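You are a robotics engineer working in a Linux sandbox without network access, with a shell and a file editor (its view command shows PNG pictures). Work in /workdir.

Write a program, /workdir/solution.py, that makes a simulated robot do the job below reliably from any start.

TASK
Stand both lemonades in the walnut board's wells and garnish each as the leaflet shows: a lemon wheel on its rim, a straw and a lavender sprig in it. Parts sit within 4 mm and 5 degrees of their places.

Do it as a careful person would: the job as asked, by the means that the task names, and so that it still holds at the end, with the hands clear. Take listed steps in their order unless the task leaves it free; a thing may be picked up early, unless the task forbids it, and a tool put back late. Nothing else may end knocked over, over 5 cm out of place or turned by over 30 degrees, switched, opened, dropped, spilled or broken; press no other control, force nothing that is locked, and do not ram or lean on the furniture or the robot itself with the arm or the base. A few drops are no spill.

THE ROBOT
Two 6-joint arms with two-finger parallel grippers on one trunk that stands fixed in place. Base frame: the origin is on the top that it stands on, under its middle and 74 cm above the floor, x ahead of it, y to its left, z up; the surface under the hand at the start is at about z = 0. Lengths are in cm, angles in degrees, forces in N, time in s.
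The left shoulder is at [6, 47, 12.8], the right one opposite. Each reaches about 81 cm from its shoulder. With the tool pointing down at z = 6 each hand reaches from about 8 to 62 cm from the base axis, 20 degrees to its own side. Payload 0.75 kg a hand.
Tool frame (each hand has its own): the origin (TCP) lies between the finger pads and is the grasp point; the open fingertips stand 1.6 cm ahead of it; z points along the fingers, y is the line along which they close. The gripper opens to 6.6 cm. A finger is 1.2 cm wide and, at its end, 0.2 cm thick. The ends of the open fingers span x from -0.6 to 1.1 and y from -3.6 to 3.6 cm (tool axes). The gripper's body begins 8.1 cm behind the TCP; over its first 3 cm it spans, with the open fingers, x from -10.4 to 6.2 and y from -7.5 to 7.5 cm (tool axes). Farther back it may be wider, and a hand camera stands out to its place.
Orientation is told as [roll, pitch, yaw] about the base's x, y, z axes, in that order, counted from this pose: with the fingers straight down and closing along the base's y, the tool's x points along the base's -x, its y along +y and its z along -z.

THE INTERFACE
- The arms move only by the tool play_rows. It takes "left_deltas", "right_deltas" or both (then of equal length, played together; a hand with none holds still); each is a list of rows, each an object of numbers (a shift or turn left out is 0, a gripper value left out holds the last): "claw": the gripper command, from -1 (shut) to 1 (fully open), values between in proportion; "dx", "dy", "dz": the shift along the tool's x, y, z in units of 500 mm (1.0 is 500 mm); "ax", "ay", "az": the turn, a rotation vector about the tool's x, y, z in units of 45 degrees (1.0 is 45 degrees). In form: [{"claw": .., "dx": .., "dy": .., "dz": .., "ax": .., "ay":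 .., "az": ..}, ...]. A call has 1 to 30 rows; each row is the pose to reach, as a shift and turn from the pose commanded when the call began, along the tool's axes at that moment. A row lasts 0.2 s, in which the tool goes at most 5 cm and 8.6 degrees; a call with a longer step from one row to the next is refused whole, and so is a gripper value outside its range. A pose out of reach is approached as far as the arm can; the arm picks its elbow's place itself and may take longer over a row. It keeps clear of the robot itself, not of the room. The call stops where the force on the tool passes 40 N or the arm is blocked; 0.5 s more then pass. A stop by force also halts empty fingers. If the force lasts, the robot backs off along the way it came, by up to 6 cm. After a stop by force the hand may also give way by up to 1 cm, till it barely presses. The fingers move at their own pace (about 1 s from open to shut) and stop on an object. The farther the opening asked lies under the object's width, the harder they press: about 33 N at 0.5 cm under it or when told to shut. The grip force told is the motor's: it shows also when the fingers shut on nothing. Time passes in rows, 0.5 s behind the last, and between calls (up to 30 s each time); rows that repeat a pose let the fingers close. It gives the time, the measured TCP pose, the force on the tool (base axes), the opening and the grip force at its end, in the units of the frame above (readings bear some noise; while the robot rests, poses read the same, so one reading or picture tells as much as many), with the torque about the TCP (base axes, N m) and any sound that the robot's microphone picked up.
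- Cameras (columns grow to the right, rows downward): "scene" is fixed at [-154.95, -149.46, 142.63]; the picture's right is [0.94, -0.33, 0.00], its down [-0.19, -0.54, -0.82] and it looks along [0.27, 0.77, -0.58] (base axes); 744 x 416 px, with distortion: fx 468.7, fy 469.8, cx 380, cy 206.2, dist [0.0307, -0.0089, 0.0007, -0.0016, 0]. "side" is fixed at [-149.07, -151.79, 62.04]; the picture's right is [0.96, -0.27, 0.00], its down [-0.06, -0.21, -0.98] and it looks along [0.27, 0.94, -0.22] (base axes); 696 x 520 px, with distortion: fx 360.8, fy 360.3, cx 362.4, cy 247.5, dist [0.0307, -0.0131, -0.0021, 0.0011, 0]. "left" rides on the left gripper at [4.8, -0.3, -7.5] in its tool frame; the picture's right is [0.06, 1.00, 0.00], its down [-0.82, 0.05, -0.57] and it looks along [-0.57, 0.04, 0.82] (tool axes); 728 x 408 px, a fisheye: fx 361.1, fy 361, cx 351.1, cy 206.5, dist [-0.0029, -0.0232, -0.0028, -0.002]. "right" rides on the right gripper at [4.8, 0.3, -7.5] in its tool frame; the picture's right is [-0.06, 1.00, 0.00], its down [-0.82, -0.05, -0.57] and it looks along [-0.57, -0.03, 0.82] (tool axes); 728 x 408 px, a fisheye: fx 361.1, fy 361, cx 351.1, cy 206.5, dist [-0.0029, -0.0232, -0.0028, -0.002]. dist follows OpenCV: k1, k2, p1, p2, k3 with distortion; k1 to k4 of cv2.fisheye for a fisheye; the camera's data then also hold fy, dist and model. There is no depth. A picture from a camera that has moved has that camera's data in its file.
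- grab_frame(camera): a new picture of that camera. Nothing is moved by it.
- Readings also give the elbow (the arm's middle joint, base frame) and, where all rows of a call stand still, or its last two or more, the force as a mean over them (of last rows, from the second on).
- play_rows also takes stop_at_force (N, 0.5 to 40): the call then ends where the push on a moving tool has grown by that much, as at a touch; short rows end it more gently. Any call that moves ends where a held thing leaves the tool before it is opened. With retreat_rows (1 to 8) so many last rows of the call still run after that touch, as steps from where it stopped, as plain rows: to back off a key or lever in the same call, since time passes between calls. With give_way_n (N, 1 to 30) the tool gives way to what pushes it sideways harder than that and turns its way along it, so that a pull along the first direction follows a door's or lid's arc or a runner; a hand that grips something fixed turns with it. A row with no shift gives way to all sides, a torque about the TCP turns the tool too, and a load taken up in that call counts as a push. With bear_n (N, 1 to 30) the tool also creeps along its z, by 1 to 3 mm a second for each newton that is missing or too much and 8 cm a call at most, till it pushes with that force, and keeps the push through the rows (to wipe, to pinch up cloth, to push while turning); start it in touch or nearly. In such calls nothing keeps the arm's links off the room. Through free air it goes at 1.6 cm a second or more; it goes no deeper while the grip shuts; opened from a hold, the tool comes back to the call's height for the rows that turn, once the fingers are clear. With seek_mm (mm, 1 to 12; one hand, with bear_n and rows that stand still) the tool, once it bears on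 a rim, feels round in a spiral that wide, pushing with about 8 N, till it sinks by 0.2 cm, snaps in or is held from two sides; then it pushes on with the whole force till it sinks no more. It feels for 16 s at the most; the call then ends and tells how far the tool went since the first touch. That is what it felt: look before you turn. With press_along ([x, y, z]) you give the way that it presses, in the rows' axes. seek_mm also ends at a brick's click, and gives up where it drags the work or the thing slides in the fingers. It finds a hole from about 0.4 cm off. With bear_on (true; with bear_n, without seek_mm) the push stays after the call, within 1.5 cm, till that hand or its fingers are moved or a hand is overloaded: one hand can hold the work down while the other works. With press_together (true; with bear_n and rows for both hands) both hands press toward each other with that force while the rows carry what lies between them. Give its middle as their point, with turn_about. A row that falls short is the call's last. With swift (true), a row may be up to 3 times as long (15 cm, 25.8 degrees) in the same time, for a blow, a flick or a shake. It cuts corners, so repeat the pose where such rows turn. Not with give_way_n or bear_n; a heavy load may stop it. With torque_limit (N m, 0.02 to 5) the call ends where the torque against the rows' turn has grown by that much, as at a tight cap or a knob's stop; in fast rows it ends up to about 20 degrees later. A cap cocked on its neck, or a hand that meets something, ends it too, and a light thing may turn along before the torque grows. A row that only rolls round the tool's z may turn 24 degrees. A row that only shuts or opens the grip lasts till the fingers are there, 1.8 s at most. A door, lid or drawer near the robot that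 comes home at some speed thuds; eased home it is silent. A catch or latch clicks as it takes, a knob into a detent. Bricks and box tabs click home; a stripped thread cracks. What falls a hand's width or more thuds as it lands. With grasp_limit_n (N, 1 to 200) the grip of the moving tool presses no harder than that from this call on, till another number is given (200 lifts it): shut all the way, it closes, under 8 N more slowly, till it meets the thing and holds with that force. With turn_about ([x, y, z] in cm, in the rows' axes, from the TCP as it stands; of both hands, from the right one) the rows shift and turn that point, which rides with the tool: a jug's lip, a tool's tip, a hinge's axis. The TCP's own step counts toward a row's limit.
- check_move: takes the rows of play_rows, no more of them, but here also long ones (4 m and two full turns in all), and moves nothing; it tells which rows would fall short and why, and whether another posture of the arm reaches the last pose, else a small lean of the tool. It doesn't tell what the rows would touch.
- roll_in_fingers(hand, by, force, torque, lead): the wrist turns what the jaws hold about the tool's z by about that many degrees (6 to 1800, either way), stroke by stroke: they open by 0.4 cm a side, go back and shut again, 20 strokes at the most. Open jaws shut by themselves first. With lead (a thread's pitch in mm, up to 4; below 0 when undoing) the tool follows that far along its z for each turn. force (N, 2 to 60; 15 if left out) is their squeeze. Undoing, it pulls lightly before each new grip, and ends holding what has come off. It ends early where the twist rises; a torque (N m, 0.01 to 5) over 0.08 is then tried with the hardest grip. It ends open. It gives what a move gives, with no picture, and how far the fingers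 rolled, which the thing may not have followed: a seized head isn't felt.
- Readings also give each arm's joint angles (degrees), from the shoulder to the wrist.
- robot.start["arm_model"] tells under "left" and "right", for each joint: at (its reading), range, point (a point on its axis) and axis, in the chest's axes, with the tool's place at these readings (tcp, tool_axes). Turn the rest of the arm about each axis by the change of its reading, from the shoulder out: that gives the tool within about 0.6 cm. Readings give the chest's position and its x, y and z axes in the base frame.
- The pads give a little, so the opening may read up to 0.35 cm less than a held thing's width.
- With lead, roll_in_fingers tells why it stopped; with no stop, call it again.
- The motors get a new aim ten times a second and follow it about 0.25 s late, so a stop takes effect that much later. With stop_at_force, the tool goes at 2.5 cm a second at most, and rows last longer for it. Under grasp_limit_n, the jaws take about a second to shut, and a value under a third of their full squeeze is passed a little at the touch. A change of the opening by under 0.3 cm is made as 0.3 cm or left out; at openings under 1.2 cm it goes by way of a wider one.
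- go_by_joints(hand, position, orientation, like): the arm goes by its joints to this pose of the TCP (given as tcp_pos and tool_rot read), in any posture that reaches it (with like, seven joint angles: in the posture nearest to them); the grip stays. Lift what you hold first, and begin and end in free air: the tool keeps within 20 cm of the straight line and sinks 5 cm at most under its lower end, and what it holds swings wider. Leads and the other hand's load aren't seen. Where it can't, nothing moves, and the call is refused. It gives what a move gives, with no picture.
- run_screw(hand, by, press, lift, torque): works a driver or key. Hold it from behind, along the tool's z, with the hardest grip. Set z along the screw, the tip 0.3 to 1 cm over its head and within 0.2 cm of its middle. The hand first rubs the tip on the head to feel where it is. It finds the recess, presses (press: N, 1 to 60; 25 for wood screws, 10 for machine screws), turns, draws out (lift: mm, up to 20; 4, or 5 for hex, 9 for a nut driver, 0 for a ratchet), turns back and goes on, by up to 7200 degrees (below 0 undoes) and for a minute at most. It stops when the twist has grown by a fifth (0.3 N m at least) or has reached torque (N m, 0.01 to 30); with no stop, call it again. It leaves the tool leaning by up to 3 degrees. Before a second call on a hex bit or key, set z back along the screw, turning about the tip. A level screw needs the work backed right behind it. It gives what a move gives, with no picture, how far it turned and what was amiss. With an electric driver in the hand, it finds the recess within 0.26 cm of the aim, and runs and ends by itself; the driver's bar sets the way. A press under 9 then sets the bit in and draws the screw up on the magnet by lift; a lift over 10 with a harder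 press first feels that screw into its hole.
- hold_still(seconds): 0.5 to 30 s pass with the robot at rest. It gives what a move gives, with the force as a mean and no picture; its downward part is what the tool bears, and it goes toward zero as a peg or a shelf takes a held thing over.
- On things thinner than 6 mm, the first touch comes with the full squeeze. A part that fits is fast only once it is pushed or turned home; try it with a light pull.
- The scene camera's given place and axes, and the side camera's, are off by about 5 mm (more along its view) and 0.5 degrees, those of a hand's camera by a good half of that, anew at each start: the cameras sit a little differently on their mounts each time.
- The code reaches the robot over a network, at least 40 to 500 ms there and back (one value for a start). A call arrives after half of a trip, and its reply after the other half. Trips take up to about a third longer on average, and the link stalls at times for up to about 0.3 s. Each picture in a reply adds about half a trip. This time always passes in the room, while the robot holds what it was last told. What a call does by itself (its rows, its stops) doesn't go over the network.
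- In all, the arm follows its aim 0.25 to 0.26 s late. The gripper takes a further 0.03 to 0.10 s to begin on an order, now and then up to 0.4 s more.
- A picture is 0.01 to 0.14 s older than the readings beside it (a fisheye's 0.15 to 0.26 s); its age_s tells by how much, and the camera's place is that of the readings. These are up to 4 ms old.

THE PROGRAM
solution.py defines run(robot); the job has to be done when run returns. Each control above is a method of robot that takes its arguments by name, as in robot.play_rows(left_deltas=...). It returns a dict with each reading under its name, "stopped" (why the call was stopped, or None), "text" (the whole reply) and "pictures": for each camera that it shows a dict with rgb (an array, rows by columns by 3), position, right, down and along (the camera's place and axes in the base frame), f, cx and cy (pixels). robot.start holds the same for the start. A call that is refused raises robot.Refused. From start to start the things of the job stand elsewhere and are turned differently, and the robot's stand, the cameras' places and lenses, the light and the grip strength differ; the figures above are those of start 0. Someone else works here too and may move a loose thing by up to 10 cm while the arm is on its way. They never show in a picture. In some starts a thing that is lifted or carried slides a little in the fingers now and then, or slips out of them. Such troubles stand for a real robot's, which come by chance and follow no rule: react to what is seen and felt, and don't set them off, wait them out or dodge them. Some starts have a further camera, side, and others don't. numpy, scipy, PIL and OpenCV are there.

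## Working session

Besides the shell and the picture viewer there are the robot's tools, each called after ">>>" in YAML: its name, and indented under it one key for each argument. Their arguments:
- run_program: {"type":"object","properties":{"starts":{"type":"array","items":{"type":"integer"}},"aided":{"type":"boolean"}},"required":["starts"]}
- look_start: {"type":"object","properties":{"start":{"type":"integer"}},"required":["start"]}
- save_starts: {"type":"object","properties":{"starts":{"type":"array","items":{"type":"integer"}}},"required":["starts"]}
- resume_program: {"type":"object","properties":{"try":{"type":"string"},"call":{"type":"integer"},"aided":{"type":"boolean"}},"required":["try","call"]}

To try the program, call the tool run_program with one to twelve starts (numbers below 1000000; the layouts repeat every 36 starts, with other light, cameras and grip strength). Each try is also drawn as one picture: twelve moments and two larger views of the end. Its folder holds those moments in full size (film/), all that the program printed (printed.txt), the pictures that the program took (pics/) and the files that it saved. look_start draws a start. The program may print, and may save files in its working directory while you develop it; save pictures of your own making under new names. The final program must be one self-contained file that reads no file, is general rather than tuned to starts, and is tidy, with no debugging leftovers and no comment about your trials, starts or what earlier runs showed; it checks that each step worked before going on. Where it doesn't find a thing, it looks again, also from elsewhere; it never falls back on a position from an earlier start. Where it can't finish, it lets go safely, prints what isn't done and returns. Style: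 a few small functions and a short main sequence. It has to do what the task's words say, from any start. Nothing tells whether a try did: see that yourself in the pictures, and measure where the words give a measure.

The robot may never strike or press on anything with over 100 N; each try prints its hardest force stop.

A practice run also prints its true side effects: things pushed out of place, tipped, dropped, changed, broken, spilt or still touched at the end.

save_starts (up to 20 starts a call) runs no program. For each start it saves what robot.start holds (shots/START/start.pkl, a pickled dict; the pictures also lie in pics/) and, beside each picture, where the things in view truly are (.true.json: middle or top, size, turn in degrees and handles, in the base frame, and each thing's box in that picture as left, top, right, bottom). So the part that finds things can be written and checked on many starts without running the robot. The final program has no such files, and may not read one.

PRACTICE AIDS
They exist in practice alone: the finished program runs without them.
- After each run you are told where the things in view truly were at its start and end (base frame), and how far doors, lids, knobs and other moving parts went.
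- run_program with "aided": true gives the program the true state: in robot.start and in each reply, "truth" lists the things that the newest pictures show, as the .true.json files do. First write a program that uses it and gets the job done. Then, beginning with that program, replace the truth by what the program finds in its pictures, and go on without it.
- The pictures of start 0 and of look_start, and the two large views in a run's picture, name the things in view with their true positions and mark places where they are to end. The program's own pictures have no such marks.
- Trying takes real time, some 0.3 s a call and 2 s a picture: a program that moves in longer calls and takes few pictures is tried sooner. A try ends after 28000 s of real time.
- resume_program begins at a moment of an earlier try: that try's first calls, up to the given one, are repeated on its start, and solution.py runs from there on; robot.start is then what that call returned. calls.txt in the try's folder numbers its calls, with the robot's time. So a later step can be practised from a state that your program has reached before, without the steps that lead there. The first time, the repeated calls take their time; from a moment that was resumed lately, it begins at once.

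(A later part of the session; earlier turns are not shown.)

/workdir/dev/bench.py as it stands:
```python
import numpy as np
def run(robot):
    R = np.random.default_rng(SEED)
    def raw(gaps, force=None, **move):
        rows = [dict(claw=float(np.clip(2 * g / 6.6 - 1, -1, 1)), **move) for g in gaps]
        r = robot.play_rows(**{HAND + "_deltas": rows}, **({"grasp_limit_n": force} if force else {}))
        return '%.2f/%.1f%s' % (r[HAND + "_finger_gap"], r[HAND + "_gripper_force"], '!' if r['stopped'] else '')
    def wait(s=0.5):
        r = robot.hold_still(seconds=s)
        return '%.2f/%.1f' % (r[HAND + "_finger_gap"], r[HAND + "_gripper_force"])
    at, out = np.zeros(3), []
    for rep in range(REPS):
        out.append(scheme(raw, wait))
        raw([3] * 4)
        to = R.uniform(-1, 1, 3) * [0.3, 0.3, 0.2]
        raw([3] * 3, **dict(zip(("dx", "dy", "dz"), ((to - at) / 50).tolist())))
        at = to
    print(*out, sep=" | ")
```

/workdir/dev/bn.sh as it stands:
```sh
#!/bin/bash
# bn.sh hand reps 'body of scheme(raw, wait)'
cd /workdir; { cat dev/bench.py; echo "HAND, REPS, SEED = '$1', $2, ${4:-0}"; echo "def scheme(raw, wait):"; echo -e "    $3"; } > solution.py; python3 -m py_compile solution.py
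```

```bash
cd /workdir && cat src/e_plan.py src/f_cell.py; ls runs | tail -40; cat dev/smoke.py
```

```text
# ---------------------------------------------------------------- planning
# An obstacle is a set of upright cylinders, one a row: [x, y, radius, bottom, top].

TABLE = np.array([[0, 0, 300, -50, 0.0]])
MAST = np.array([[0, 0, 5.2, 0, 12]] + [[2.8 - 0.35 * z, 0, 3.2, z, z + 4] for z in range(12, 70, 4)])
ARM_BASES = np.array([[x, y, radius, 0, top] for x, radius, top in ((6, 8, 17.0), (-7, 8, 9)) for y in (47, -47)])
LEAFLET_ZONE = np.array([[131 + 0.7 * z, 0, 100, 0, z + 3] for z in range(0, 25, 4)])
UNSURVEYED = np.array([[0, 0, 300, 0, 23.0]])
EFFORT = np.array([1, 1, 1, 0.15, 0.15, 0.15])  # weights of a pose's parts in the length of a way
RANDOM = np.random.default_rng(1)


def as_obstacle(centres, radii):
    centres, radii = centres.reshape(-1, 3), np.broadcast_to(radii, centres.shape[:-1]).ravel()
    return np.c_[centres[:, :2], radii, centres[:, 2] - radii, centres[:, 2] + radii]


def distance_to(obstacle, points, far=8.0):
    """How far each point is from an obstacle, up to far; below 0 inside it."""
    flat, (ox, oy, radius, bottom, top) = points.reshape(-1, 3), obstacle.T
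    low, high = np.min([ox - radius, oy - radius, bottom], 1) - far, np.max([ox + radius, oy + radius, top], 1) + far
    near = np.flatnonzero(np.all([(flat[:, i] > low[i]) & (flat[:, i] < high[i]) for i in range(3)], 0))
    x, y, z = flat[near].T.astype(np.float32, order="C")
    least, distances = np.full(len(near), far, np.float32), np.full(len(flat), far, np.float32)
    for ox, oy, radius, bottom, top in obstacle.tolist():
        side, over = np.sqrt((x - ox) ** 2 + (y - oy) ** 2) - radius, np.maximum(bottom - z, z - top)
        corner = np.sqrt(np.maximum(side, 0) ** 2 + np.maximum(over, 0) ** 2)
        least = np.minimum(least, corner + np.minimum(np.maximum(side, over), 0))
    distances[near] = least
    return distances.reshape(points.shape[:-1])


def clearance(arm, poses, obstacles, opened=0):
    """How far the arm stays from each obstacle (last axis) at some poses."""
    centres, radii = arm.balls(poses, opened)
    return np.stack([np.min(distance_to(obstacle, centres) - radii, -1) for obstacle in obstacles], -1)


def joint_room(arm, poses):
    """Degrees to the nearest joint limit, or to having the wrist right over the shoulder."""
    q = arm.joints(poses)
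    lean = q[..., 1] + (q[..., 2] + KINK) / 2
    return np.minimum(np.minimum(q - JOINT_LOW, JOINT_HIGH - q).min(-1), 3 * (lean - 12))


def effort(a, b):
    return np.linalg.norm((a - b) * EFFORT, axis=-1)


def routes(arm, goal, obstacles):
    """Corners of clear ways to the goal, ever more roundabout. A load leans no more on the way than at its ends."""
    start = arm.pose
    ends = clearance(arm, np.array([start, goal]), obstacles)
    room = min(0, *joint_room(arm, np.array([start, goal]))) - 1.5

    def cost(paths, shyness=0.15):
        run = np.pad(np.cumsum(effort(paths[:, 1:], paths[:, :-1]), 1), ((0, 0), (1, 0)))[..., None]
        needed, wished = (np.minimum(ends[0] + k * run, ends[1] + k * (run[:, -1:] - run)) for k in (0.15, shyness))
        clear = clearance(arm, paths, obstacles)
        strain = np.maximum(room - joint_room(arm, paths), 0).max(1)
        strain += np.abs(np.diff(arm.joints(paths), axis=1)).max((1, 2)) > 90
        tight = np.maximum(np.minimum(wished, 3) - clear, 0).max(2)
        safe = (strain == 0) & np.all(clear > np.minimum(needed - 0.25, 1.2), (1, 2))
        return run[:, -1, 0] + 30 * tight.max(1) ** 2 + 60 * np.mean(tight, 1) + 20 * strain + 100 * ~safe, safe

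    price, safe = cost(polyline([start, goal], 1, 3)[None])
    if safe[0] and price[0] < effort(start, goal) + 3:
        yield [goal]
    stray = np.array([6, 6, 5, 25, 10, 8]) * ([1, 1, 1, 1, 0, 0] if arm.held else 1)
    for boldness, shyness in ((1, 0.15), (1.5, 0.4), (2, 0.8)):
        lifted = np.linspace(start, goal, 3) + np.multiply.outer([0, 4, 8, 13, 18], [0, 0, 1, 0, 0, 0])[:, None]
        elite = np.vstack([lifted, np.linspace(start, goal, 5)[None, 1:4]])
        for scale in np.geomspace(boldness, 0.12, 9):
            noise = RANDOM.normal(size=(100, 3, 6)) * (RANDOM.random((100, 3, 1)) < 0.6)
            vias = np.vstack([elite, elite[RANDOM.integers(len(elite), size=100)] + noise * stray * scale])
            corners = np.concatenate([np.tile(start, (len(vias), 1, 1)), vias, np.tile(goal, (len(vias), 1, 1))], 1)
            paths = np.linspace(corners[:, :-1], corners[:, 1:], 8, endpoint=False, axis=2).reshape(len(vias), -1, 6)
            elite = vias[np.argsort(cost(np.concatenate([paths, corners[:, -1:]], 1), shyness)[0])[:10]]
        for vias in elite:
            if cost(polyline([start, *vias, goal], 0.8, 3)[None])[1][0]:
                yield [*vias, goal]
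                break


def travel(arm, goals, obstacles):
    """Go to the first of some goals to which there is a clear way, and tell which it was.

    A goal is a pose, or a pose followed by others that the arm must be able to go on to from there.
    """
    for i, (goal, *beyond) in enumerate(map(np.atleast_2d, goals)):
        for corners in routes(arm, goal, obstacles):
            if arm.can_follow(corners + beyond):
                arm.move(*corners, step=2.0 if arm.held else 3.0)
                return i
    raise Trouble(f"the {arm.hand} arm has no clear way to where it is needed")


def travel_to_best(arm, poses, scores, obstacles):
    best = np.argsort(-scores)[[rank for rank in (0, 1, 2, 4, 8, 16, 32, 64, 128) if rank < len(scores)]]
    return best[travel(arm, poses[best], obstacles)]


def run_up(arm, near, goal, obstacles):
    """A clear pose about a near one, from which all joints have to slide to the goal, so that none sticks short."""
    poses = near + np.array([[0, 0, up, yaw, 0, 0] for up in (0, 1) for yaw in (-6, -3, 0, 3, 6)])
    sliding = np.min(np.abs(arm.joints(poses) - arm.joints(goal)) / FRICTION, 1)
    tight = np.maximum(1.5 - clearance(arm, poses, obstacles), 0).sum(1) + (joint_room(arm, poses) < 0)
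    return poses[np.argmax(sliding - 10 * tight)]


def vantages(arm, points, distance, obstacles, screens, count=20000):
    """The present pose and random ones, if clear, from which the hand's camera looks toward some points.

    Gives the poses, the camera's places, and which of the points each one shows.
    """
    eye = View(arm.picture, (np.zeros(3), np.eye(3)), arm.true_mount(), arm.gap)
    pitch, sway = (arm.upright_pitch, [175, 12, 12]) if arm.held else (15, [175, 50, 60])
    angles = RANDOM.uniform(-1, 1, (count, 3)) * sway + [-65 * SIDE[arm.hand], pitch, 0]
    rays = eye.rays(RANDOM.uniform([0.25, 0.1], [0.75, 0.8], (count, 2)) * eye.size)
    target = eye.p + rays * RANDOM.uniform(*distance, (count, 1))
    offsets = np.einsum("nij,nj->ni", axes_of(np.pad(angles, ((0, 0), (3, 0)))), target)
    poses = np.vstack([arm.pose, np.c_[points.mean(0) - offsets, angles]])
    poses = poses[joint_room(arm, poses) > 2]
    poses = poses[clearance(arm, poses, obstacles).min(-1) > 2.5]
    pixels = eye.pixels((points - poses[:, None, :3]) @ axes_of(poses))
    seen = eye.holds(pixels, 14) & eye.shows(pixels)
    keep = np.argsort(-seen.sum(1), kind="stable")[:900]
    poses, seen = poses[keep], seen[keep]
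    eyes = poses[:, :3] + axes_of(poses) @ eye.p
    sights = np.linspace(eyes[:, None], points + 4 * unit(eyes[:, None] - points), 16)
    for screen in screens:
        seen &= distance_to(screen, sights, 0.1).min(0) > 0
    if not seen.any():
        raise Trouble(f"the {arm.hand} hand has nowhere to look from")
    return poses, eyes, seen


# ---------------------------------------------------------------- the work place

LEFT_WELL, RIGHT_WELL = 0, 1
REGIONS = {"left": ((-14, -12), (46, 48)), "right": ((-14, -48), (48, 12))}  # where each hand's things may stand


def name_of(kind, well):
    return f"the {('left', 'right')[well]} {kind.NAME}"


class Cell:
    """Both arms and all that is known about the things on the table."""

    def __init__(self, robot):
        self.arms = {hand: Arm(robot, hand) for hand in SIDE}
        self.board, self.stock, self.stands = None, [], []
        self.placed, self.verdicts, self.setbacks = {}, {}, Counter()  # by kind and well

    def other(self, arm):
        return next(other for other in self.arms.values() if other is not arm)

    def screens(self, arm, *ignored):
        """What may stand in the line of sight of an arm's camera."""
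        other, things = self.other(arm), [self.board, *self.stock, *self.placed.values()]
        balls = [other.balls(other.pose)] + [thing.balls() for thing in things if thing and thing not in ignored]
        return [MAST, *self.stands, *(as_obstacle(*each) for each in balls)]

    def obstacles(self, arm, *ignored):
        return [ARM_BASES, TABLE, LEAFLET_ZONE, *self.screens(arm, *ignored)]

    def park(self, arm):
        """Take a hand up and to its own side."""
        side = SIDE[arm.hand]
        x, y, yaw, pitch = (27, 25, -40, arm.upright_pitch) if arm.held else (19, 38, -50, 10)
        goals = [np.array([x, y * side, z, yaw * side, pitch, 0.0]) for z in (33, 38)]
        if effort(arm.pose, goals[0]) > 2:
            travel(arm, goals, self.obstacles(arm))

    def rise(self, arm):
        """Take a hand straight up over all things, as far as that goes."""
        goals = [shifted(arm.pose, max(33 - arm.pose[2], 0) * (Z + share * arm.homeward)) for share in (0, 0.3, 0.6)]
        try:
            travel(arm, [goal for goal in goals if joint_room(arm, goal) > 0], self.obstacles(arm))
        except Trouble:
            self.park(arm)

    def sound(self, *kinds):
        """The parts of some kinds that are known to be in place, by kind and well."""
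        return {key: self.placed[key] for key in product(kinds, (LEFT_WELL, RIGHT_WELL)) if self.verdicts.get(key)}

    def disturb(self, well, kinds=(Straw, Sprig)):
        """Work at a glass may have upset its garnish."""
        for kind in kinds:
            self.verdicts.pop((kind, well), None)

    def forget(self, thing):
        self.stock = [other for other in self.stock if other is not thing]
        self.placed = {key: other for key, other in self.placed.items() if other is not thing}

    def note(self, thing):
        """Remember a thing that has left the fingers. Tells if that was at a place of its kind."""
        kind = type(thing)
        for well in (LEFT_WELL, RIGHT_WELL):
            if (kind, well) not in self.placed and (kind is Glass or (Glass, well) in self.placed):
                seat = self.seat(kind, well)
                off = thing.place(0 * Z) - seat.place(0 * Z)
                if np.hypot(*off[:2]) < 2.5:
                    self.placed[kind, well] = thing if off[2] < 0.5 else thing.moved(np.r_[-off[2] * Z, 0, 0, 0])
                    self.disturb(well)
                    return True
        self.stock.append(thing)
        return False

    def offset(self, well, parts):
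        """A shift given as (outward, back, up) at a well."""
        return (np.array(parts) * [np.sign(Board.WELLS[well, 0]), -1, 1]) @ self.board.R.T

    def seat(self, kind, well):
        """A thing of a kind in its place."""
        middle = self.board.place(Board.WELLS[well]) if kind is Glass else self.placed[Glass, well].place(0 * Z)
        foot, R = np.r_[middle[:2], Board.FLOOR] + self.offset(well, kind.SEAT), self.board.R
        if kind is Sprig:
            straw = self.placed[Straw, well] if self.verdicts.get((Straw, well)) else self.seat(Straw, well)
            top, back = straw.place(Straw.LENGTH * Z), self.offset(well, Y)
            foot = foot - max(Sprig.SPAN - (top - foot) @ back, 0) * back
            reach = top - foot
            R = swing(Z, unit(reach - Sprig.TOUCH * unit(reach * [1, 1, 0]))) @ about(Z, bearing(reach) + 90)
        return kind(foot + kind.GRIP * R[:, 2], R)


def first_sighting(cell, arm):
    """Look for the board from one high place after another."""
    side = SIDE[arm.hand]
    for pose in ([19, 26, 31, -88, -5, 0], [24, 22, 30, -80, -8, 0], [15, 24, 31, -95, -5, 0], [16, 34, 34, -85, 0, 0]):
        travel(arm, [np.array(pose, float) * [1, side, 1, side, 1, 1]], cell.obstacles(arm) + [UNSURVEYED])
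        view = arm.look()
        sighting = sight_board(view, spot_board(view))
        if sighting:
            return view, sighting
    raise Trouble("the board is not to be seen")


def calibrate_arm(cell, arm, sightings, count=9):
    """Photograph the board from postures that differ as much as can be, and fit the arm's errors to that."""
    view, sighting = first_sighting(cell, arm)
    views = []
    for _ in range(2 * count):
        views.append(view)
        if sighting:
            sightings.append((arm, view.q, sighting[1]))
            fit_mount(arm, views)
            cell.board = calibrate(list(cell.arms.values()), sightings, cell.board or sighting[0])
        if sum(owner is arm for owner, _, _ in sightings) >= count:
            return views
        obstacles = cell.obstacles(arm) + [UNSURVEYED]
        poses, _, seen = vantages(arm, cell.board.place(Board.MARKS), (36, 52), obstacles, cell.screens(arm))
        novelty = np.linalg.norm((arm.joints(poses)[:, None] - [v.q for v in views]) * [2, 1.5, 1, 1, 1, 0.4], axis=-1)
        travel_to_best(arm, poses, novelty.min(1) - 0.3 * effort(arm.pose, poses) + 100 * seen.sum(1), obstacles)
        view = arm.look()
        sighting = sight_board(view, [cell.board] + spot_board(view, 1))
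    raise Trouble("the board was seen too seldom to calibrate the arm")


def get_ready(cell):
    """Calibrate both arms and find the things."""
    for arm in cell.arms.values():
        cell.park(arm)
    sightings, taken = [], []
    for arm in cell.arms.values():
        taken += [(arm, view) for view in calibrate_arm(cell, arm, sightings)]
        cell.park(arm)
    views = [arm.view_of(view.picture, view.q, view.gap) for arm, view in taken]
    for arm in cell.arms.values():
        survey(cell, arm, views)
        cell.park(arm)


def look_round(cell, arm, views):
    """Take a picture, from above all things, of that part of the arm's side which the views show least."""
    cells = grid(*REGIONS[arm.hand], 5)[1:-1, 1:-1].reshape(-1, 2)
    points = np.c_[cells, RANDOM.uniform(5, 20, len(cells))]
    count = sum(view.shows(view.pixels(points)) * (np.linalg.norm(points - view.p, axis=1) < 50) for view in views)
    obstacles = cell.obstacles(arm) + [UNSURVEYED]
    poses, eyes, seen = vantages(arm, points, (25, 45), obstacles, [], 8000)
    fresh = np.min([np.linalg.norm(eyes - view.p, axis=1) for view in views] + [np.full(len(eyes), 15)], 0)
    travel_to_best(arm, poses, (seen / (1 + count) ** 2).sum(1) * fresh / (60 + effort(arm.pose, poses)), obstacles)
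    return arm.look()


def find_stock(cell, kind, views):
    """The things of a kind that wait to be placed, as far as the views show them; and whether these are all."""
    known = [thing for thing in cell.placed.values() if type(thing) is kind]
    found = []
    for fit in spot(kind, views, *REGIONS[kind.HAND]):
        thing = fit.things[0]
        if quality(fit) > 0.3 and all(np.linalg.norm((thing.p - other.p)[:2]) > 3 for other in known + found):
            found.append(thing)
    return found[:2 - len(known)], len(known + found) >= 2


def survey(cell, arm, views=()):
    """Find the things on an arm's side, with as many new pictures as it takes."""
    views, kinds = list(views), [kind for kind in KINDS if kind.HAND == arm.hand]
    for count in range(1, 11):
        views.append(look_round(cell, arm, views))
        if count >= 3:
            found, complete = zip(*(find_stock(cell, kind, views) for kind in kinds))
            if all(complete):
                break
    cell.stock = [thing for thing in cell.stock if thing.HAND != arm.hand] + sum(found, [])
    cell.stands += [thing.stand()[None] for thing in sum(found, [])]


def find_board(cell, arm):
    """Seek the board anew; what is in place on it goes along with it."""
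    obstacles, old = cell.obstacles(arm) + [UNSURVEYED], cell.board
    poses, eyes, seen = vantages(arm, old.place(1.5 * Board.MARKS), (36, 52), obstacles, cell.screens(arm))
    travel_to_best(arm, poses, 30 * seen.sum(1) - angle_between(eyes - old.p, Z), obstacles)
    view = arm.look()
    fits = [measure([view], [guess], [STRAY, spread((2, 2, 0), (0, 0, 5))], (2, 1.2, 0.6, 0.3, 0.2))
            for guess in [old] + spot_board(view)]
    fit = max(fits, key=quality)
    new = Board(fit.things[0].p, about(Z, wrap(bearing(fit.things[0].R[:, 0]), bearing(old.R[:, 0]), 180)))
    if quality(fit) > 0.35 and np.abs(new.place(Board.WELLS) - old.place(Board.WELLS)).max() > 0.7:
        cell.board = new
        cell.placed = {key: thing.seen_from(old.p, old.R).carried(new.p, new.R) for key, thing in cell.placed.items()}


def search(cell, kind):
    """Look again for the board, and for the things on the side of some kind if none is in that hand."""
    arm = cell.arms[kind.HAND]
    seeker = cell.other(arm) if arm.held else arm
    cell.rise(seeker)
    find_board(cell, seeker)
    if not arm.held:
        survey(cell, arm)
047_start30
048_start36
048_start39
048_start40
048_start42
048_start45
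048_start46
048_start48
048_start49
048_start50
048_start52
048_start53
048_start54
049_start40
050_start40
051_start40
052_start40
053_start40
054_start40
055_start40
056_start40
057_start40
058_start40
059_start40
060_start40
061_start40
062_start40
063_start40
064_start40
065_start40
066_start40
067_start40
068_start40
069_start40
070_start40
071_start40
072_start40
073_start48
074_start48
075_start48
"""Kinematic dry run with perfect sight: tests the planning on the saved layouts."""
exec(open('/workdir/dev/lib.py').read())
import traceback
class Kin:
    class Refused(Exception): pass
    def __init__(s,start):
        s.start=start;s.r={k:v for k,v in start.items()};s.r['text']='';s.r['stopped']=None;s.t=0;s.calls=0;s.pics=0
    def tool(s,h): return np.array(s.r[h+'_tcp_pos'],float),Rotation.from_euler('xyz',s.r[h+'_tool_rot'],degrees=True).as_matrix()@DOWN
    def check_move(s,**k): return {'text':''}
    def hold_still(s,seconds): s.t+=seconds;s.calls+=1;return dict(s.r)
    def grab_frame(s,camera):
        s.pics+=1;s.calls+=1;a=s.cell.arms[camera];p,R=s.tool(camera);A=R@a.given_mount[1]
        return dict(s.r,pictures={camera:dict(s.start['pictures'][camera],position=p+R@a.given_mount[0],right=A[:,0],down=A[:,1],along=A[:,2])})
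    def play_rows(s,left_deltas=None,right_deltas=None,grasp_limit_n=None,**kw):
        h='left' if left_deltas else 'right';rows=left_deltas or right_deltas;p,R=s.tool(h);s.calls+=1;s.t+=.2*len(rows)+.5
        assert 1<=len(rows)<=30,len(rows)
        D=np.array([[r.get(k,0) for k in('dx','dy','dz','ax','ay','az')] for r in [{}]+rows]);Rs=turn(45*D[:,3:])
        st=np.linalg.norm(np.diff(50*D[:,:3],axis=0),axis=1).max();tu=np.linalg.norm(turned_by(np.swapaxes(Rs[:-1],1,2)@Rs[1:]),axis=1).max()
        assert st<=5 and tu<=8.6,(st,tu)
        if 'claw' in rows[-1]:
            g=(rows[-1]['claw']+1)*3.3;s.r[h+'_finger_gap']=g+.2*bool(grasp_limit_n);s.r[h+"_gripper_force"]=min(grasp_limit_n or 0,20)
            return dict(s.r)
        p,R=p+R@D[-1,:3]*50,R@Rs[-1]
        q=inverse(h,p,R);e,w=forward(h,q)[2:]
        q[1]+=.02*np.linalg.norm((w-shoulder(h))[:2])*0;q0=s.cell.arms[h].q
        def droop(q):
            e,w=forward(h,q)[2:];return np.array([0,.02*np.linalg.norm((w-shoulder(h))[:2]),.017*np.linalg.norm((w-e)[:2]),0,0,0])
        # rows count from the last command
        a=s.cell.arms[h];c=a.q+FRICTION*a.slack-droop(a.q);p,R=forward(h,c)[:2]
        q=inverse(h,p+R@D[-1,:3]*50,R@Rs[-1]);q=q+droop(q+droop(q));p,R=forward(h,q)[:2]
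        s.r[h+'_tcp_pos']=p;s.r[h+'_tool_rot']=Rotation.from_matrix(R@DOWN).as_euler('xyz',degrees=True)
        return dict(s.r)
Cell0=Cell
def true_things(n):
    T={}
    for c in('scene','side','left','right'):
        f=f'/workdir/shots/{n}/pics/000_{c}.true.json'
        if os.path.exists(f):
            for t in json.load(open(f))['things']: T[t['name'],tuple(t['centre'])]=t
    out=[];board=None
    for t in T.values():
        k=KEY.get(t['name'].split()[0]);c=np.array(t['centre']);R=about(Z,t['yaw'])@about(Y,t['tilt'])
        if k=='board': board=Board(c*[1,1,0],about(Z,wrap(t['yaw'],90,180)))
        for kind,name,m in((Glass,'glass',7.5),(Wheel,'wheel',0),(Straw,'straw',10),(Sprig,'sprig',11.5)):
            if k==name: out.append(kind(c+(kind.GRIP-m)*R[:,2],R))
    return board,out
def smoke(n,verbose=False):
    G=globals();G['Cell']=Cell0;rob=Kin(pickle.load(open(f'/workdir/shots/{n}/start.pkl','rb')));cell=rob.cell=Cell(rob);board,things=true_things(n);notes=[]
    def ready(cell):
        cell.board=board;cell.stock=list(things);cell.stands=[t.stand()[None] for t in things]
        for arm in cell.arms.values(): cell.park(arm)
    def share(views,t): return [round(float(v.shows(v.pixels(t.place(t.MARKS))).mean()),1) for v in views]
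    def sight(views,thing,prior): return thing
    def compare(cell,well,views,guesses):
        t=guesses[0];d=[unit((v.p-t.p)*[1,1,0]) for v in views[:2]];a=angle_between(*d)
        s=f'{t.NAME[:6]} w{well} z{t.p[2]:.1f} apart {a:.0f} dist {[int(np.linalg.norm(v.p-t.p)) for v in views[:2]]} elev {[int(90-angle_between(v.p-t.p,Z)) for v in views[:2]]} {share(views[:2],t)}'
        if verbose: print('   ',s)
        elif a<35 or a>150: notes.append(s)
        return t
    G.update(get_ready=ready,sight=sight,compare=compare,survey=lambda *a:None,plumb=lambda cell,views,stick:stick,slide=lambda *a:0,drift=lambda *a:(0,0),search=lambda *a:notes.append('SEARCH'),print=lambda *a,**k:__builtins__.print(*a,**k))
    t0=time.process_time()
    G['Cell']=lambda robot:cell
    try: run(rob)
    except Exception: notes.append(traceback.format_exc()[-500:])
    print(n,f'placed {len(cell.placed)} ok {sum(cell.verdicts.values())} setbacks {sum(cell.setbacks.values())} t {rob.t:.0f} calls {rob.calls} pics {rob.pics} cpu {time.process_time()-t0:.0f}',*notes,sep=' | ',flush=True)
if __name__=='__main__':
    for n in sys.argv[1:]: smoke(int(n),len(sys.argv)==2)
```

```bash
cd /workdir && ls runs/075_start48 runs/048_start48; sed -n 465,492p runs/048_start48/calls.txt | cut -c1-260; for r in 073 074 075; do echo == $r; cat runs/${r}_start48/printed.txt | cut -c1-1500; done
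```

```text
runs/048_start48:
calls.txt
film.png
printed.txt
solution.py

runs/075_start48:
calls.txt
film.png
printed.txt
solution.py
465 833.4 s play_rows
466 833.9 s check_move
467 837.4 s play_rows
468 838.7 s hold_still
469 838.9 s grab_frame
470 839.7 s check_move
471 845.7 s play_rows
472 847.0 s hold_still
473 847.2 s grab_frame
474 851.1 s play_rows
475 851.6 s check_move
476 855.0 s play_rows
477 856.3 s hold_still
478 856.5 s grab_frame
479 858.9 s play_rows
480 860.2 s play_rows
481 861.5 s hold_still
482 861.7 s grab_frame
483 863.6 s play_rows
484 864.8 s hold_still
485 865.1 s grab_frame
486 866.9 s play_rows
487 870.8 s play_rows
488 873.5 s play_rows
489 874.3 s check_move
490 879.9 s play_rows
491 881.2 s play_rows
492 882.5 s play_rows
== 073
2.89 0.1 [11.78, -25.4, 5.85] [-1.1, -21.0, 11.3]
== 074
0.35/6.0 0.35/6.3
== 075
0.46/2.1 0.46/2.4 | 0.35/4.1 0.35/4.2 | 0.32/3.6 0.32/3.9 | 0.32/3.7 0.32/4.2 | 0.32/3.9 0.32/3.5 | 0.32/3.5 0.32/3.7 | 0.32/3.8 0.32/3.4 | 0.32/3.6 0.32/3.8 | 0.32/4.9 0.32/4.2 | 0.32/3.3 0.32/3.5
```

```bash
cd /workdir && dev/bn.sh right 1 'return raw([0]*8, 2) + " " + wait(1)'
```

```text
(no output)
```

>>> resume_program:
  try: "048_start48"
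  call: 486

```text
start 48: the program ran to its end; ended at 876 s after 4 calls; force stops 0; side effects: none; picture: runs/076_start48/film.png
truly, at the start (base frame, cm): walnut serving board middle [17.1, 1.6, 0.9], turned -90.0 degrees; slim lemonade glass middle [7.5, 19.5, 7.5], turned -81.0 degrees; slit lemon wheel middle [10.1, -20.3, 3.2], turned 12.0 degrees; copper straw middle [25.5, -18.9, 10.6], turned -81.0 degrees; cut lavender sprig middle [27.4, 18.3, 11.2], turned -85.0 degrees; slim lemonade glass middle [17.9, 20.7, 7.5], turned -66.0 degrees; slit lemon wheel middle [11.2, -25.8, 3.2], turned 12.0 degrees; copper straw middle [26.3, -24.4, 10.6], turned -81.0 degrees; cut lavender sprig middle [25.8, 30.3, 11.2], turned -110.0 degrees; white bud vase middle [26.5, 20.7, 3.5], turned -84.0 degrees; leaflet middle [46.9, 0.6, 13.3], turned -104.0 degrees; bamboo straw holder middle [25.9, -21.6, 2.5], turned -81.0 degrees; white bud vase middle [25.5, 32.9, 3.5], turned -108.0 degrees; steel garnish dish middle [13.9, -22.4, 1.8], turned -78.0 degrees
truly, at the end (base frame, cm): walnut serving board middle [17.1, 1.6, 0.9], turned -90.0 degrees; slim lemonade glass middle [16.9, -4.5, 8.3], turned -87.0 degrees; slit lemon wheel middle [17.2, 10.2, 15.4], turned 92.0 degrees; copper straw middle [25.5, -18.9, 10.6], turned -81.0 degrees; cut lavender sprig middle [27.1, 18.2, 11.2], turned -84.0 degrees; slim lemonade glass middle [17.2, 7.5, 8.3], turned -95.0 degrees; slit lemon wheel middle [11.1, -25.4, 3.2], turned 13.0 degrees; copper straw middle [26.3, -24.4, 10.6], turned -81.0 degrees; cut lavender sprig middle [25.9, 30.3, 11.2], turned -111.0 degrees; steel garnish dish middle [13.9, -22.4, 1.8], turned -78.0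 degrees; bamboo straw holder middle [25.9, -21.6, 2.5], turned -81.0 degrees; white bud vase middle [25.5, 32.9, 3.5], turned -108.0 degrees; white bud vase middle [26.5, 20.7, 3.5], turned -84.0 degrees; leaflet middle [46.9, 0.6, 13.3], turned -104.0 degrees
0.46/2.1 0.46/2.4
```

```bash
cd /workdir && cp old/final_A.py solution.py
```

```text
(no output)
```

```bash
cd /workdir && cmp solution.py old/final_A.py && echo clean; sed -n 440,466p runs/048_start48/calls.txt; cat runs/048_start48/printed.txt
```

```text
clean
440 790.9 s grab_frame
441 792.9 s play_rows
442 794.2 s play_rows
443 798.1 s play_rows
444 800.7 s play_rows
445 803.0 s play_rows
446 805.8 s play_rows
447 806.1 s check_move
448 808.5 s play_rows
449 808.9 s check_move
450 813.1 s play_rows
451 814.4 s hold_still
452 814.7 s grab_frame
453 815.5 s check_move
454 817.9 s play_rows
455 819.1 s hold_still
456 819.4 s grab_frame
457 821.2 s check_move
458 823.9 s play_rows
459 825.1 s hold_still
460 825.4 s grab_frame
461 825.9 s check_move
462 829.4 s play_rows
463 830.6 s hold_still
464 830.9 s grab_frame
465 833.4 s play_rows
466 833.9 s check_move
the lemon wheel has slipped out of the fingers
the lavender sprig has slipped out of the fingers
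the right lavender sprig is not in its place
```

```bash
cd /workdir && dev/bn.sh right 6 'return raw([0]*8, 2) + " " + wait(1)'
```

```text
(no output)
```

>>> resume_program:
  try: "048_start48"
  call: 442

```text
start 48: the program ran to its end; ended at 847 s after 24 calls; force stops 0; side effects: gn wheel2 broken; picture: runs/077_start48/film.png
truly, at the start (base frame, cm): walnut serving board middle [17.1, 1.6, 0.9], turned -90.0 degrees; slim lemonade glass middle [7.5, 19.5, 7.5], turned -81.0 degrees; slit lemon wheel middle [10.1, -20.3, 3.2], turned 12.0 degrees; copper straw middle [25.5, -18.9, 10.6], turned -81.0 degrees; cut lavender sprig middle [27.4, 18.3, 11.2], turned -85.0 degrees; slim lemonade glass middle [17.9, 20.7, 7.5], turned -66.0 degrees; slit lemon wheel middle [11.2, -25.8, 3.2], turned 12.0 degrees; copper straw middle [26.3, -24.4, 10.6], turned -81.0 degrees; cut lavender sprig middle [25.8, 30.3, 11.2], turned -110.0 degrees; white bud vase middle [26.5, 20.7, 3.5], turned -84.0 degrees; leaflet middle [46.9, 0.6, 13.3], turned -104.0 degrees; bamboo straw holder middle [25.9, -21.6, 2.5], turned -81.0 degrees; white bud vase middle [25.5, 32.9, 3.5], turned -108.0 degrees; steel garnish dish middle [13.9, -22.4, 1.8], turned -78.0 degrees
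truly, at the end (base frame, cm): walnut serving board middle [17.1, 1.6, 0.9], turned -90.0 degrees; slim lemonade glass middle [16.9, -4.5, 8.3], turned -87.0 degrees; slit lemon wheel middle [17.2, 10.2, 15.4], turned 92.0 degrees; copper straw middle [25.5, -18.9, 10.6], turned -81.0 degrees; cut lavender sprig middle [27.1, 18.2, 11.2], turned -84.0 degrees; slim lemonade glass middle [17.2, 7.5, 8.3], turned -95.0 degrees; slit lemon wheel middle [11.2, -25.8, 3.2], turned 13.0 degrees; copper straw middle [26.3, -24.4, 10.6], turned -81.0 degrees; cut lavender sprig middle [25.9, 30.3, 11.2], turned -111.0 degrees; steel garnish dish middle [13.9, -22.4, 1.8], turned -78.0 degrees; bamboo straw holder middle [25.9, -21.6, 2.5], turned -81.0 degrees; white bud vase middle [25.5, 32.9, 3.5], turned -108.0 degrees; white bud vase middle [26.5, 20.7, 3.5], turned -84.0 degrees; leaflet middle [46.9, 0.6, 13.3], turned -104.0 degrees
0.70/2.5 0.70/3.5 | 0.68/3.3 0.68/3.1 | 0.65/3.1 0.65/3.4 | 0.65/4.6 0.65/4.3 | 0.46/3.6 0.46/4.1 | 0.35/4.0 0.35/4.4
```

```bash
cd /workdir && cp old/final_A.py solution.py
```

```text
(no output)
```

```bash
cd /workdir && dev/bn.sh right 6 'return raw([0]*8, 1) + " " + raw([0]*4, 4) + " " + wait(3)' 1
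```

```text
(no output)
```

>>> resume_program:
  try: "048_start48"
  call: 442

```text
start 48: the program ran to its end; ended at 869 s after 30 calls; force stops 0; side effects: gn wheel2 broken; picture: runs/078_start48/film.png
truly, at the start (base frame, cm): walnut serving board middle [17.1, 1.6, 0.9], turned -90.0 degrees; slim lemonade glass middle [7.5, 19.5, 7.5], turned -81.0 degrees; slit lemon wheel middle [10.1, -20.3, 3.2], turned 12.0 degrees; copper straw middle [25.5, -18.9, 10.6], turned -81.0 degrees; cut lavender sprig middle [27.4, 18.3, 11.2], turned -85.0 degrees; slim lemonade glass middle [17.9, 20.7, 7.5], turned -66.0 degrees; slit lemon wheel middle [11.2, -25.8, 3.2], turned 12.0 degrees; copper straw middle [26.3, -24.4, 10.6], turned -81.0 degrees; cut lavender sprig middle [25.8, 30.3, 11.2], turned -110.0 degrees; white bud vase middle [26.5, 20.7, 3.5], turned -84.0 degrees; leaflet middle [46.9, 0.6, 13.3], turned -104.0 degrees; bamboo straw holder middle [25.9, -21.6, 2.5], turned -81.0 degrees; white bud vase middle [25.5, 32.9, 3.5], turned -108.0 degrees; steel garnish dish middle [13.9, -22.4, 1.8], turned -78.0 degrees
truly, at the end (base frame, cm): walnut serving board middle [17.1, 1.6, 0.9], turned -90.0 degrees; slim lemonade glass middle [16.9, -4.5, 8.3], turned -87.0 degrees; slit lemon wheel middle [17.2, 10.2, 15.4], turned 92.0 degrees; copper straw middle [25.5, -18.9, 10.6], turned -81.0 degrees; cut lavender sprig middle [27.1, 18.2, 11.2], turned -84.0 degrees; slim lemonade glass middle [17.2, 7.5, 8.3], turned -95.0 degrees; slit lemon wheel middle [11.1, -25.6, 3.2], turned 13.0 degrees; copper straw middle [26.3, -24.4, 10.6], turned -81.0 degrees; cut lavender sprig middle [25.9, 30.3, 11.2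], turned -111.0 degrees; steel garnish dish middle [13.9, -22.4, 1.8], turned -78.0 degrees; bamboo straw holder middle [25.9, -21.6, 2.5], turned -81.0 degrees; white bud vase middle [25.5, 32.9, 3.5], turned -108.0 degrees; white bud vase middle [26.5, 20.7, 3.5], turned -84.0 degrees; leaflet middle [46.9, 0.6, 13.3], turned -104.0 degrees
0.70/2.5 0.70/3.5 0.70/2.8 | 0.68/3.0 0.68/3.4 0.68/3.0 | 0.65/3.2 0.65/3.7 0.65/3.0 | 0.38/3.8 0.38/3.5 0.38/3.6 | 0.35/3.3 0.35/3.7 0.35/3.2 | 0.32/3.0 0.32/4.1 0.32/3.9
```

```bash
cd /workdir && cp old/final_A.py solution.py
```

```text
(no output)
```

```bash
cd /workdir && dev/bn.sh right 4 'return raw([0]*8, 5) + " " + wait(2)' 0
```

```text
(no output)
```

>>> resume_program:
  try: "048_start48"
  call: 442

```text
start 48: the program ran to its end; ended at 835 s after 16 calls; force stops 0; side effects: gn wheel2 broken; picture: runs/079_start48/film.png
truly, at the start (base frame, cm): walnut serving board middle [17.1, 1.6, 0.9], turned -90.0 degrees; slim lemonade glass middle [7.5, 19.5, 7.5], turned -81.0 degrees; slit lemon wheel middle [10.1, -20.3, 3.2], turned 12.0 degrees; copper straw middle [25.5, -18.9, 10.6], turned -81.0 degrees; cut lavender sprig middle [27.4, 18.3, 11.2], turned -85.0 degrees; slim lemonade glass middle [17.9, 20.7, 7.5], turned -66.0 degrees; slit lemon wheel middle [11.2, -25.8, 3.2], turned 12.0 degrees; copper straw middle [26.3, -24.4, 10.6], turned -81.0 degrees; cut lavender sprig middle [25.8, 30.3, 11.2], turned -110.0 degrees; white bud vase middle [26.5, 20.7, 3.5], turned -84.0 degrees; leaflet middle [46.9, 0.6, 13.3], turned -104.0 degrees; bamboo straw holder middle [25.9, -21.6, 2.5], turned -81.0 degrees; white bud vase middle [25.5, 32.9, 3.5], turned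 -108.0 degrees; steel garnish dish middle [13.9, -22.4, 1.8], turned -78.0 degrees
truly, at the end (base frame, cm): walnut serving board middle [17.1, 1.6, 0.9], turned -90.0 degrees; slim lemonade glass middle [16.9, -4.5, 8.3], turned -87.0 degrees; slit lemon wheel middle [17.2, 10.2, 15.4], turned 92.0 degrees; copper straw middle [25.5, -18.9, 10.6], turned -81.0 degrees; cut lavender sprig middle [27.1, 18.2, 11.2], turned -84.0 degrees; slim lemonade glass middle [17.2, 7.5, 8.3], turned -95.0 degrees; slit lemon wheel middle [11.2, -25.6, 3.2], turned 13.0 degrees; copper straw middle [26.3, -24.4, 10.6], turned -81.0 degrees; cut lavender sprig middle [25.9, 30.3, 11.2], turned -111.0 degrees; steel garnish dish middle [13.9, -22.4, 1.8], turned -78.0 degrees; bamboo straw holder middle [25.9, -21.6, 2.5], turned -81.0 degrees; white bud vase middle [25.5, 32.9, 3.5], turned -108.0 degrees; white bud vase middle [26.5, 20.7, 3.5], turned -84.0 degrees; leaflet middle [46.9, 0.6, 13.3], turned -104.0 degrees
0.43/6.2 0.43/7.2 | 0.41/7.0 0.41/6.6 | 0.38/8.1 0.38/7.4 | 0.32/7.3 0.32/7.5
```

```bash
cd /workdir && cp old/final_A.py solution.py
```

```text
(no output)
```

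```bash
cd /workdir && dev/bn.sh right 3 'return raw([0]*8, 2.5) + " " + wait(20)' 2
```

```text
(no output)
```

>>> resume_program:
  try: "048_start48"
  call: 442

```text
start 48: the program ran to its end; ended at 878 s after 12 calls; force stops 0; side effects: none; picture: runs/080_start48/film.png
truly, at the start (base frame, cm): walnut serving board middle [17.1, 1.6, 0.9], turned -90.0 degrees; slim lemonade glass middle [7.5, 19.5, 7.5], turned -81.0 degrees; slit lemon wheel middle [10.1, -20.3, 3.2], turned 12.0 degrees; copper straw middle [25.5, -18.9, 10.6], turned -81.0 degrees; cut lavender sprig middle [27.4, 18.3, 11.2], turned -85.0 degrees; slim lemonade glass middle [17.9, 20.7, 7.5], turned -66.0 degrees; slit lemon wheel middle [11.2, -25.8, 3.2], turned 12.0 degrees; copper straw middle [26.3, -24.4, 10.6], turned -81.0 degrees; cut lavender sprig middle [25.8, 30.3, 11.2], turned -110.0 degrees; white bud vase middle [26.5, 20.7, 3.5], turned -84.0 degrees; leaflet middle [46.9, 0.6, 13.3], turned -104.0 degrees; bamboo straw holder middle [25.9, -21.6, 2.5], turned -81.0 degrees; white bud vase middle [25.5, 32.9, 3.5], turned -108.0 degrees; steel garnish dish middle [13.9, -22.4, 1.8], turned -78.0 degrees
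truly, at the end (base frame, cm): walnut serving board middle [17.1, 1.6, 0.9], turned -90.0 degrees; slim lemonade glass middle [16.9, -4.5, 8.3], turned -87.0 degrees; slit lemon wheel middle [17.2, 10.2, 15.4], turned 92.0 degrees; copper straw middle [25.5, -18.9, 10.6], turned -81.0 degrees; cut lavender sprig middle [27.1, 18.2, 11.2], turned -84.0 degrees; slim lemonade glass middle [17.2, 7.5, 8.3], turned -95.0 degrees; slit lemon wheel middle [11.1, -25.7, 3.2], turned 13.0 degrees; copper straw middle [26.3, -24.4, 10.6], turned -81.0 degrees; cut lavender sprig middle [25.9, 30.3, 11.2], turned -111.0 degrees; steel garnish dish middle [13.9, -22.4, 1.8], turned -78.0 degrees; bamboo straw holder middle [25.9, -21.6, 2.5], turned -81.0 degrees; white bud vase middle [25.5, 32.9, 3.5], turned -108.0 degrees; white bud vase middle [26.5, 20.7, 3.5], turned -84.0 degrees; leaflet middle [46.9, 0.6, 13.3], turned -104.0 degrees
0.70/2.5 0.70/2.6 | 0.68/3.1 0.68/2.5 | 0.65/2.9 0.65/3.0
```

```bash
cd /workdir && cp old/final_A.py solution.py
```

```text
(no output)
```

```bash
cd /workdir && dev/bn.sh right 1 'return " ".join([raw([0]*8, 2.5), raw([1.12]*4), raw([1.54]*4), raw([1.96]*4+[3]*4), raw([6.6]*4), raw([3]*4), wait(1), raw([0]*8, 2.5), raw([0]*3, dz=-0.01), raw([0]*3, dz=-0.04), raw([0]*3, dz=-0.04), wait(5)])' 2
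```

```text
(no output)
```

>>> resume_program:
  try: "048_start48"
  call: 442

```text
start 48: the program ran to its end; ended at 828 s after 14 calls; force stops 0; side effects: gn wheel2 broken; picture: runs/081_start48/film.png
truly, at the start (base frame, cm): walnut serving board middle [17.1, 1.6, 0.9], turned -90.0 degrees; slim lemonade glass middle [7.5, 19.5, 7.5], turned -81.0 degrees; slit lemon wheel middle [10.1, -20.3, 3.2], turned 12.0 degrees; copper straw middle [25.5, -18.9, 10.6], turned -81.0 degrees; cut lavender sprig middle [27.4, 18.3, 11.2], turned -85.0 degrees; slim lemonade glass middle [17.9, 20.7, 7.5], turned -66.0 degrees; slit lemon wheel middle [11.2, -25.8, 3.2], turned 12.0 degrees; copper straw middle [26.3, -24.4, 10.6], turned -81.0 degrees; cut lavender sprig middle [25.8, 30.3, 11.2], turned -110.0 degrees; white bud vase middle [26.5, 20.7, 3.5], turned -84.0 degrees; leaflet middle [46.9, 0.6, 13.3], turned -104.0 degrees; bamboo straw holder middle [25.9, -21.6, 2.5], turned -81.0 degrees; white bud vase middle [25.5, 32.9, 3.5], turned -108.0 degrees; steel garnish dish middle [13.9, -22.4, 1.8], turned -78.0 degrees
truly, at the end (base frame, cm): walnut serving board middle [17.1, 1.6, 0.9], turned -90.0 degrees; slim lemonade glass middle [16.9, -4.5, 8.3], turned -87.0 degrees; slit lemon wheel middle [17.2, 10.2, 15.4], turned 92.0 degrees; copper straw middle [25.5, -18.9, 10.6], turned -81.0 degrees; cut lavender sprig middle [27.1, 18.2, 11.2], turned -84.0 degrees; slim lemonade glass middle [17.2, 7.5, 8.3], turned -95.0 degrees; slit lemon wheel middle [0.2, -22.5, 0.2], turned -127.0 degrees; copper straw middle [26.3, -24.4, 10.6], turned -81.0 degrees; cut lavender sprig middle [25.9, 30.3, 11.2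], turned -111.0 degrees; steel garnish dish middle [12.7, -22.8, 1.8], turned -86.0 degrees; bamboo straw holder middle [25.9, -21.6, 2.5], turned -81.0 degrees; white bud vase middle [25.5, 32.9, 3.5], turned -108.0 degrees; white bud vase middle [26.5, 20.7, 3.5], turned -84.0 degrees
0.70/2.5 1.08/0.2 1.49/0.0 3.00/0.0 6.59/0.0 2.89/0.1 2.89/0.0 0.38/3.0 0.38/3.5 0.38/3.0 0.38/3.1 0.38/3.5
```

```bash
cd /workdir && cp old/final_A.py solution.py
```

```text
(no output)
```

```bash
cd /workdir && dev/bn.sh right 8 'return " ".join([raw([0.6]*8, 200), wait(5)])' 2
```

```text
(no output)
```

>>> resume_program:
  try: "048_start48"
  call: 442

```text
start 48: the program ran to its end; ended at 888 s after 32 calls; force stops 0; side effects: none; picture: runs/082_start48/film.png
truly, at the start (base frame, cm): walnut serving board middle [17.1, 1.6, 0.9], turned -90.0 degrees; slim lemonade glass middle [7.5, 19.5, 7.5], turned -81.0 degrees; slit lemon wheel middle [10.1, -20.3, 3.2], turned 12.0 degrees; copper straw middle [25.5, -18.9, 10.6], turned -81.0 degrees; cut lavender sprig middle [27.4, 18.3, 11.2], turned -85.0 degrees; slim lemonade glass middle [17.9, 20.7, 7.5], turned -66.0 degrees; slit lemon wheel middle [11.2, -25.8, 3.2], turned 12.0 degrees; copper straw middle [26.3, -24.4, 10.6], turned -81.0 degrees; cut lavender sprig middle [25.8, 30.3, 11.2], turned -110.0 degrees; white bud vase middle [26.5, 20.7, 3.5], turned -84.0 degrees; leaflet middle [46.9, 0.6, 13.3], turned -104.0 degrees; bamboo straw holder middle [25.9, -21.6, 2.5], turned -81.0 degrees; white bud vase middle [25.5, 32.9, 3.5], turned -108.0 degrees; steel garnish dish middle [13.9, -22.4, 1.8], turned -78.0 degrees
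truly, at the end (base frame, cm): walnut serving board middle [17.1, 1.6, 0.9], turned -90.0 degrees; slim lemonade glass middle [16.9, -4.5, 8.3], turned -87.0 degrees; slit lemon wheel middle [17.2, 10.2, 15.4], turned 92.0 degrees; copper straw middle [25.5, -18.9, 10.6], turned -81.0 degrees; cut lavender sprig middle [27.1, 18.2, 11.2], turned -84.0 degrees; slim lemonade glass middle [17.2, 7.5, 8.3], turned -95.0 degrees; slit lemon wheel middle [11.2, -25.7, 3.2], turned 13.0 degrees; copper straw middle [26.3, -24.4, 10.6], turned -81.0 degrees; cut lavender sprig middle [25.9, 30.3, 11.2], turned -111.0 degrees; steel garnish dish middle [13.9, -22.4, 1.8], turned -78.0 degrees; bamboo straw holder middle [25.9, -21.6, 2.5], turned -81.0 degrees; white bud vase middle [25.5, 32.9, 3.5], turned -108.0 degrees; white bud vase middle [26.5, 20.7, 3.5], turned -84.0 degrees; leaflet middle [46.9, 0.6, 13.3], turned -104.0 degrees
0.68/2.1 0.68/3.0 | 0.65/3.3 0.65/3.2 | 0.65/4.3 0.65/4.3 | 0.65/4.8 0.65/5.2 | 0.68/0.1 0.68/0.0 | 0.54/0.0 0.54/0.1 | 0.70/0.0 0.70/0.1 | 0.59/0.2 0.59/0.1
```

```bash
cd /workdir && dev/bn.sh right 8 'return " ".join([raw([0.5]*8, 2.5), wait(5)])' 2
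```

```text
(no output)
```

>>> resume_program:
  try: "048_start48"
  call: 442

```text
start 48: the program ran to its end; ended at 895 s after 32 calls; force stops 0; side effects: none; picture: runs/083_start48/film.png
truly, at the start (base frame, cm): walnut serving board middle [17.1, 1.6, 0.9], turned -90.0 degrees; slim lemonade glass middle [7.5, 19.5, 7.5], turned -81.0 degrees; slit lemon wheel middle [10.1, -20.3, 3.2], turned 12.0 degrees; copper straw middle [25.5, -18.9, 10.6], turned -81.0 degrees; cut lavender sprig middle [27.4, 18.3, 11.2], turned -85.0 degrees; slim lemonade glass middle [17.9, 20.7, 7.5], turned -66.0 degrees; slit lemon wheel middle [11.2, -25.8, 3.2], turned 12.0 degrees; copper straw middle [26.3, -24.4, 10.6], turned -81.0 degrees; cut lavender sprig middle [25.8, 30.3, 11.2], turned -110.0 degrees; white bud vase middle [26.5, 20.7, 3.5], turned -84.0 degrees; leaflet middle [46.9, 0.6, 13.3], turned -104.0 degrees; bamboo straw holder middle [25.9, -21.6, 2.5], turned -81.0 degrees; white bud vase middle [25.5, 32.9, 3.5], turned -108.0 degrees; steel garnish dish middle [13.9, -22.4, 1.8], turned -78.0 degrees
truly, at the end (base frame, cm): walnut serving board middle [17.1, 1.6, 0.9], turned -90.0 degrees; slim lemonade glass middle [16.9, -4.5, 8.3], turned -87.0 degrees; slit lemon wheel middle [17.2, 10.2, 15.4], turned 92.0 degrees; copper straw middle [25.5, -18.9, 10.6], turned -81.0 degrees; cut lavender sprig middle [27.1, 18.2, 11.2], turned -84.0 degrees; slim lemonade glass middle [17.2, 7.5, 8.3], turned -95.0 degrees; slit lemon wheel middle [11.4, -26.0, 3.2], turned 13.0 degrees; copper straw middle [26.3, -24.4, 10.6], turned -81.0 degrees; cut lavender sprig middle [25.9, 30.3, 11.2], turned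 -111.0 degrees; steel garnish dish middle [13.9, -22.4, 1.8], turned -78.0 degrees; bamboo straw holder middle [25.9, -21.6, 2.5], turned -81.0 degrees; white bud vase middle [25.5, 32.9, 3.5], turned -108.0 degrees; white bud vase middle [26.5, 20.7, 3.5], turned -84.0 degrees; leaflet middle [46.9, 0.6, 13.3], turned -104.0 degrees
0.70/2.5 0.70/2.8 | 0.68/2.6 0.68/2.8 | 0.65/4.5 0.65/3.7 | 0.65/4.8 0.65/4.8 | 0.54/0.0! 0.54/0.1 | 0.46/0.1 0.46/0.0 | 0.54/0.1 0.54/0.2 | 0.46/0.9 0.46/1.4
```

```bash
cd /workdir && cp old/final_A.py solution.py
```

```text
(no output)
```

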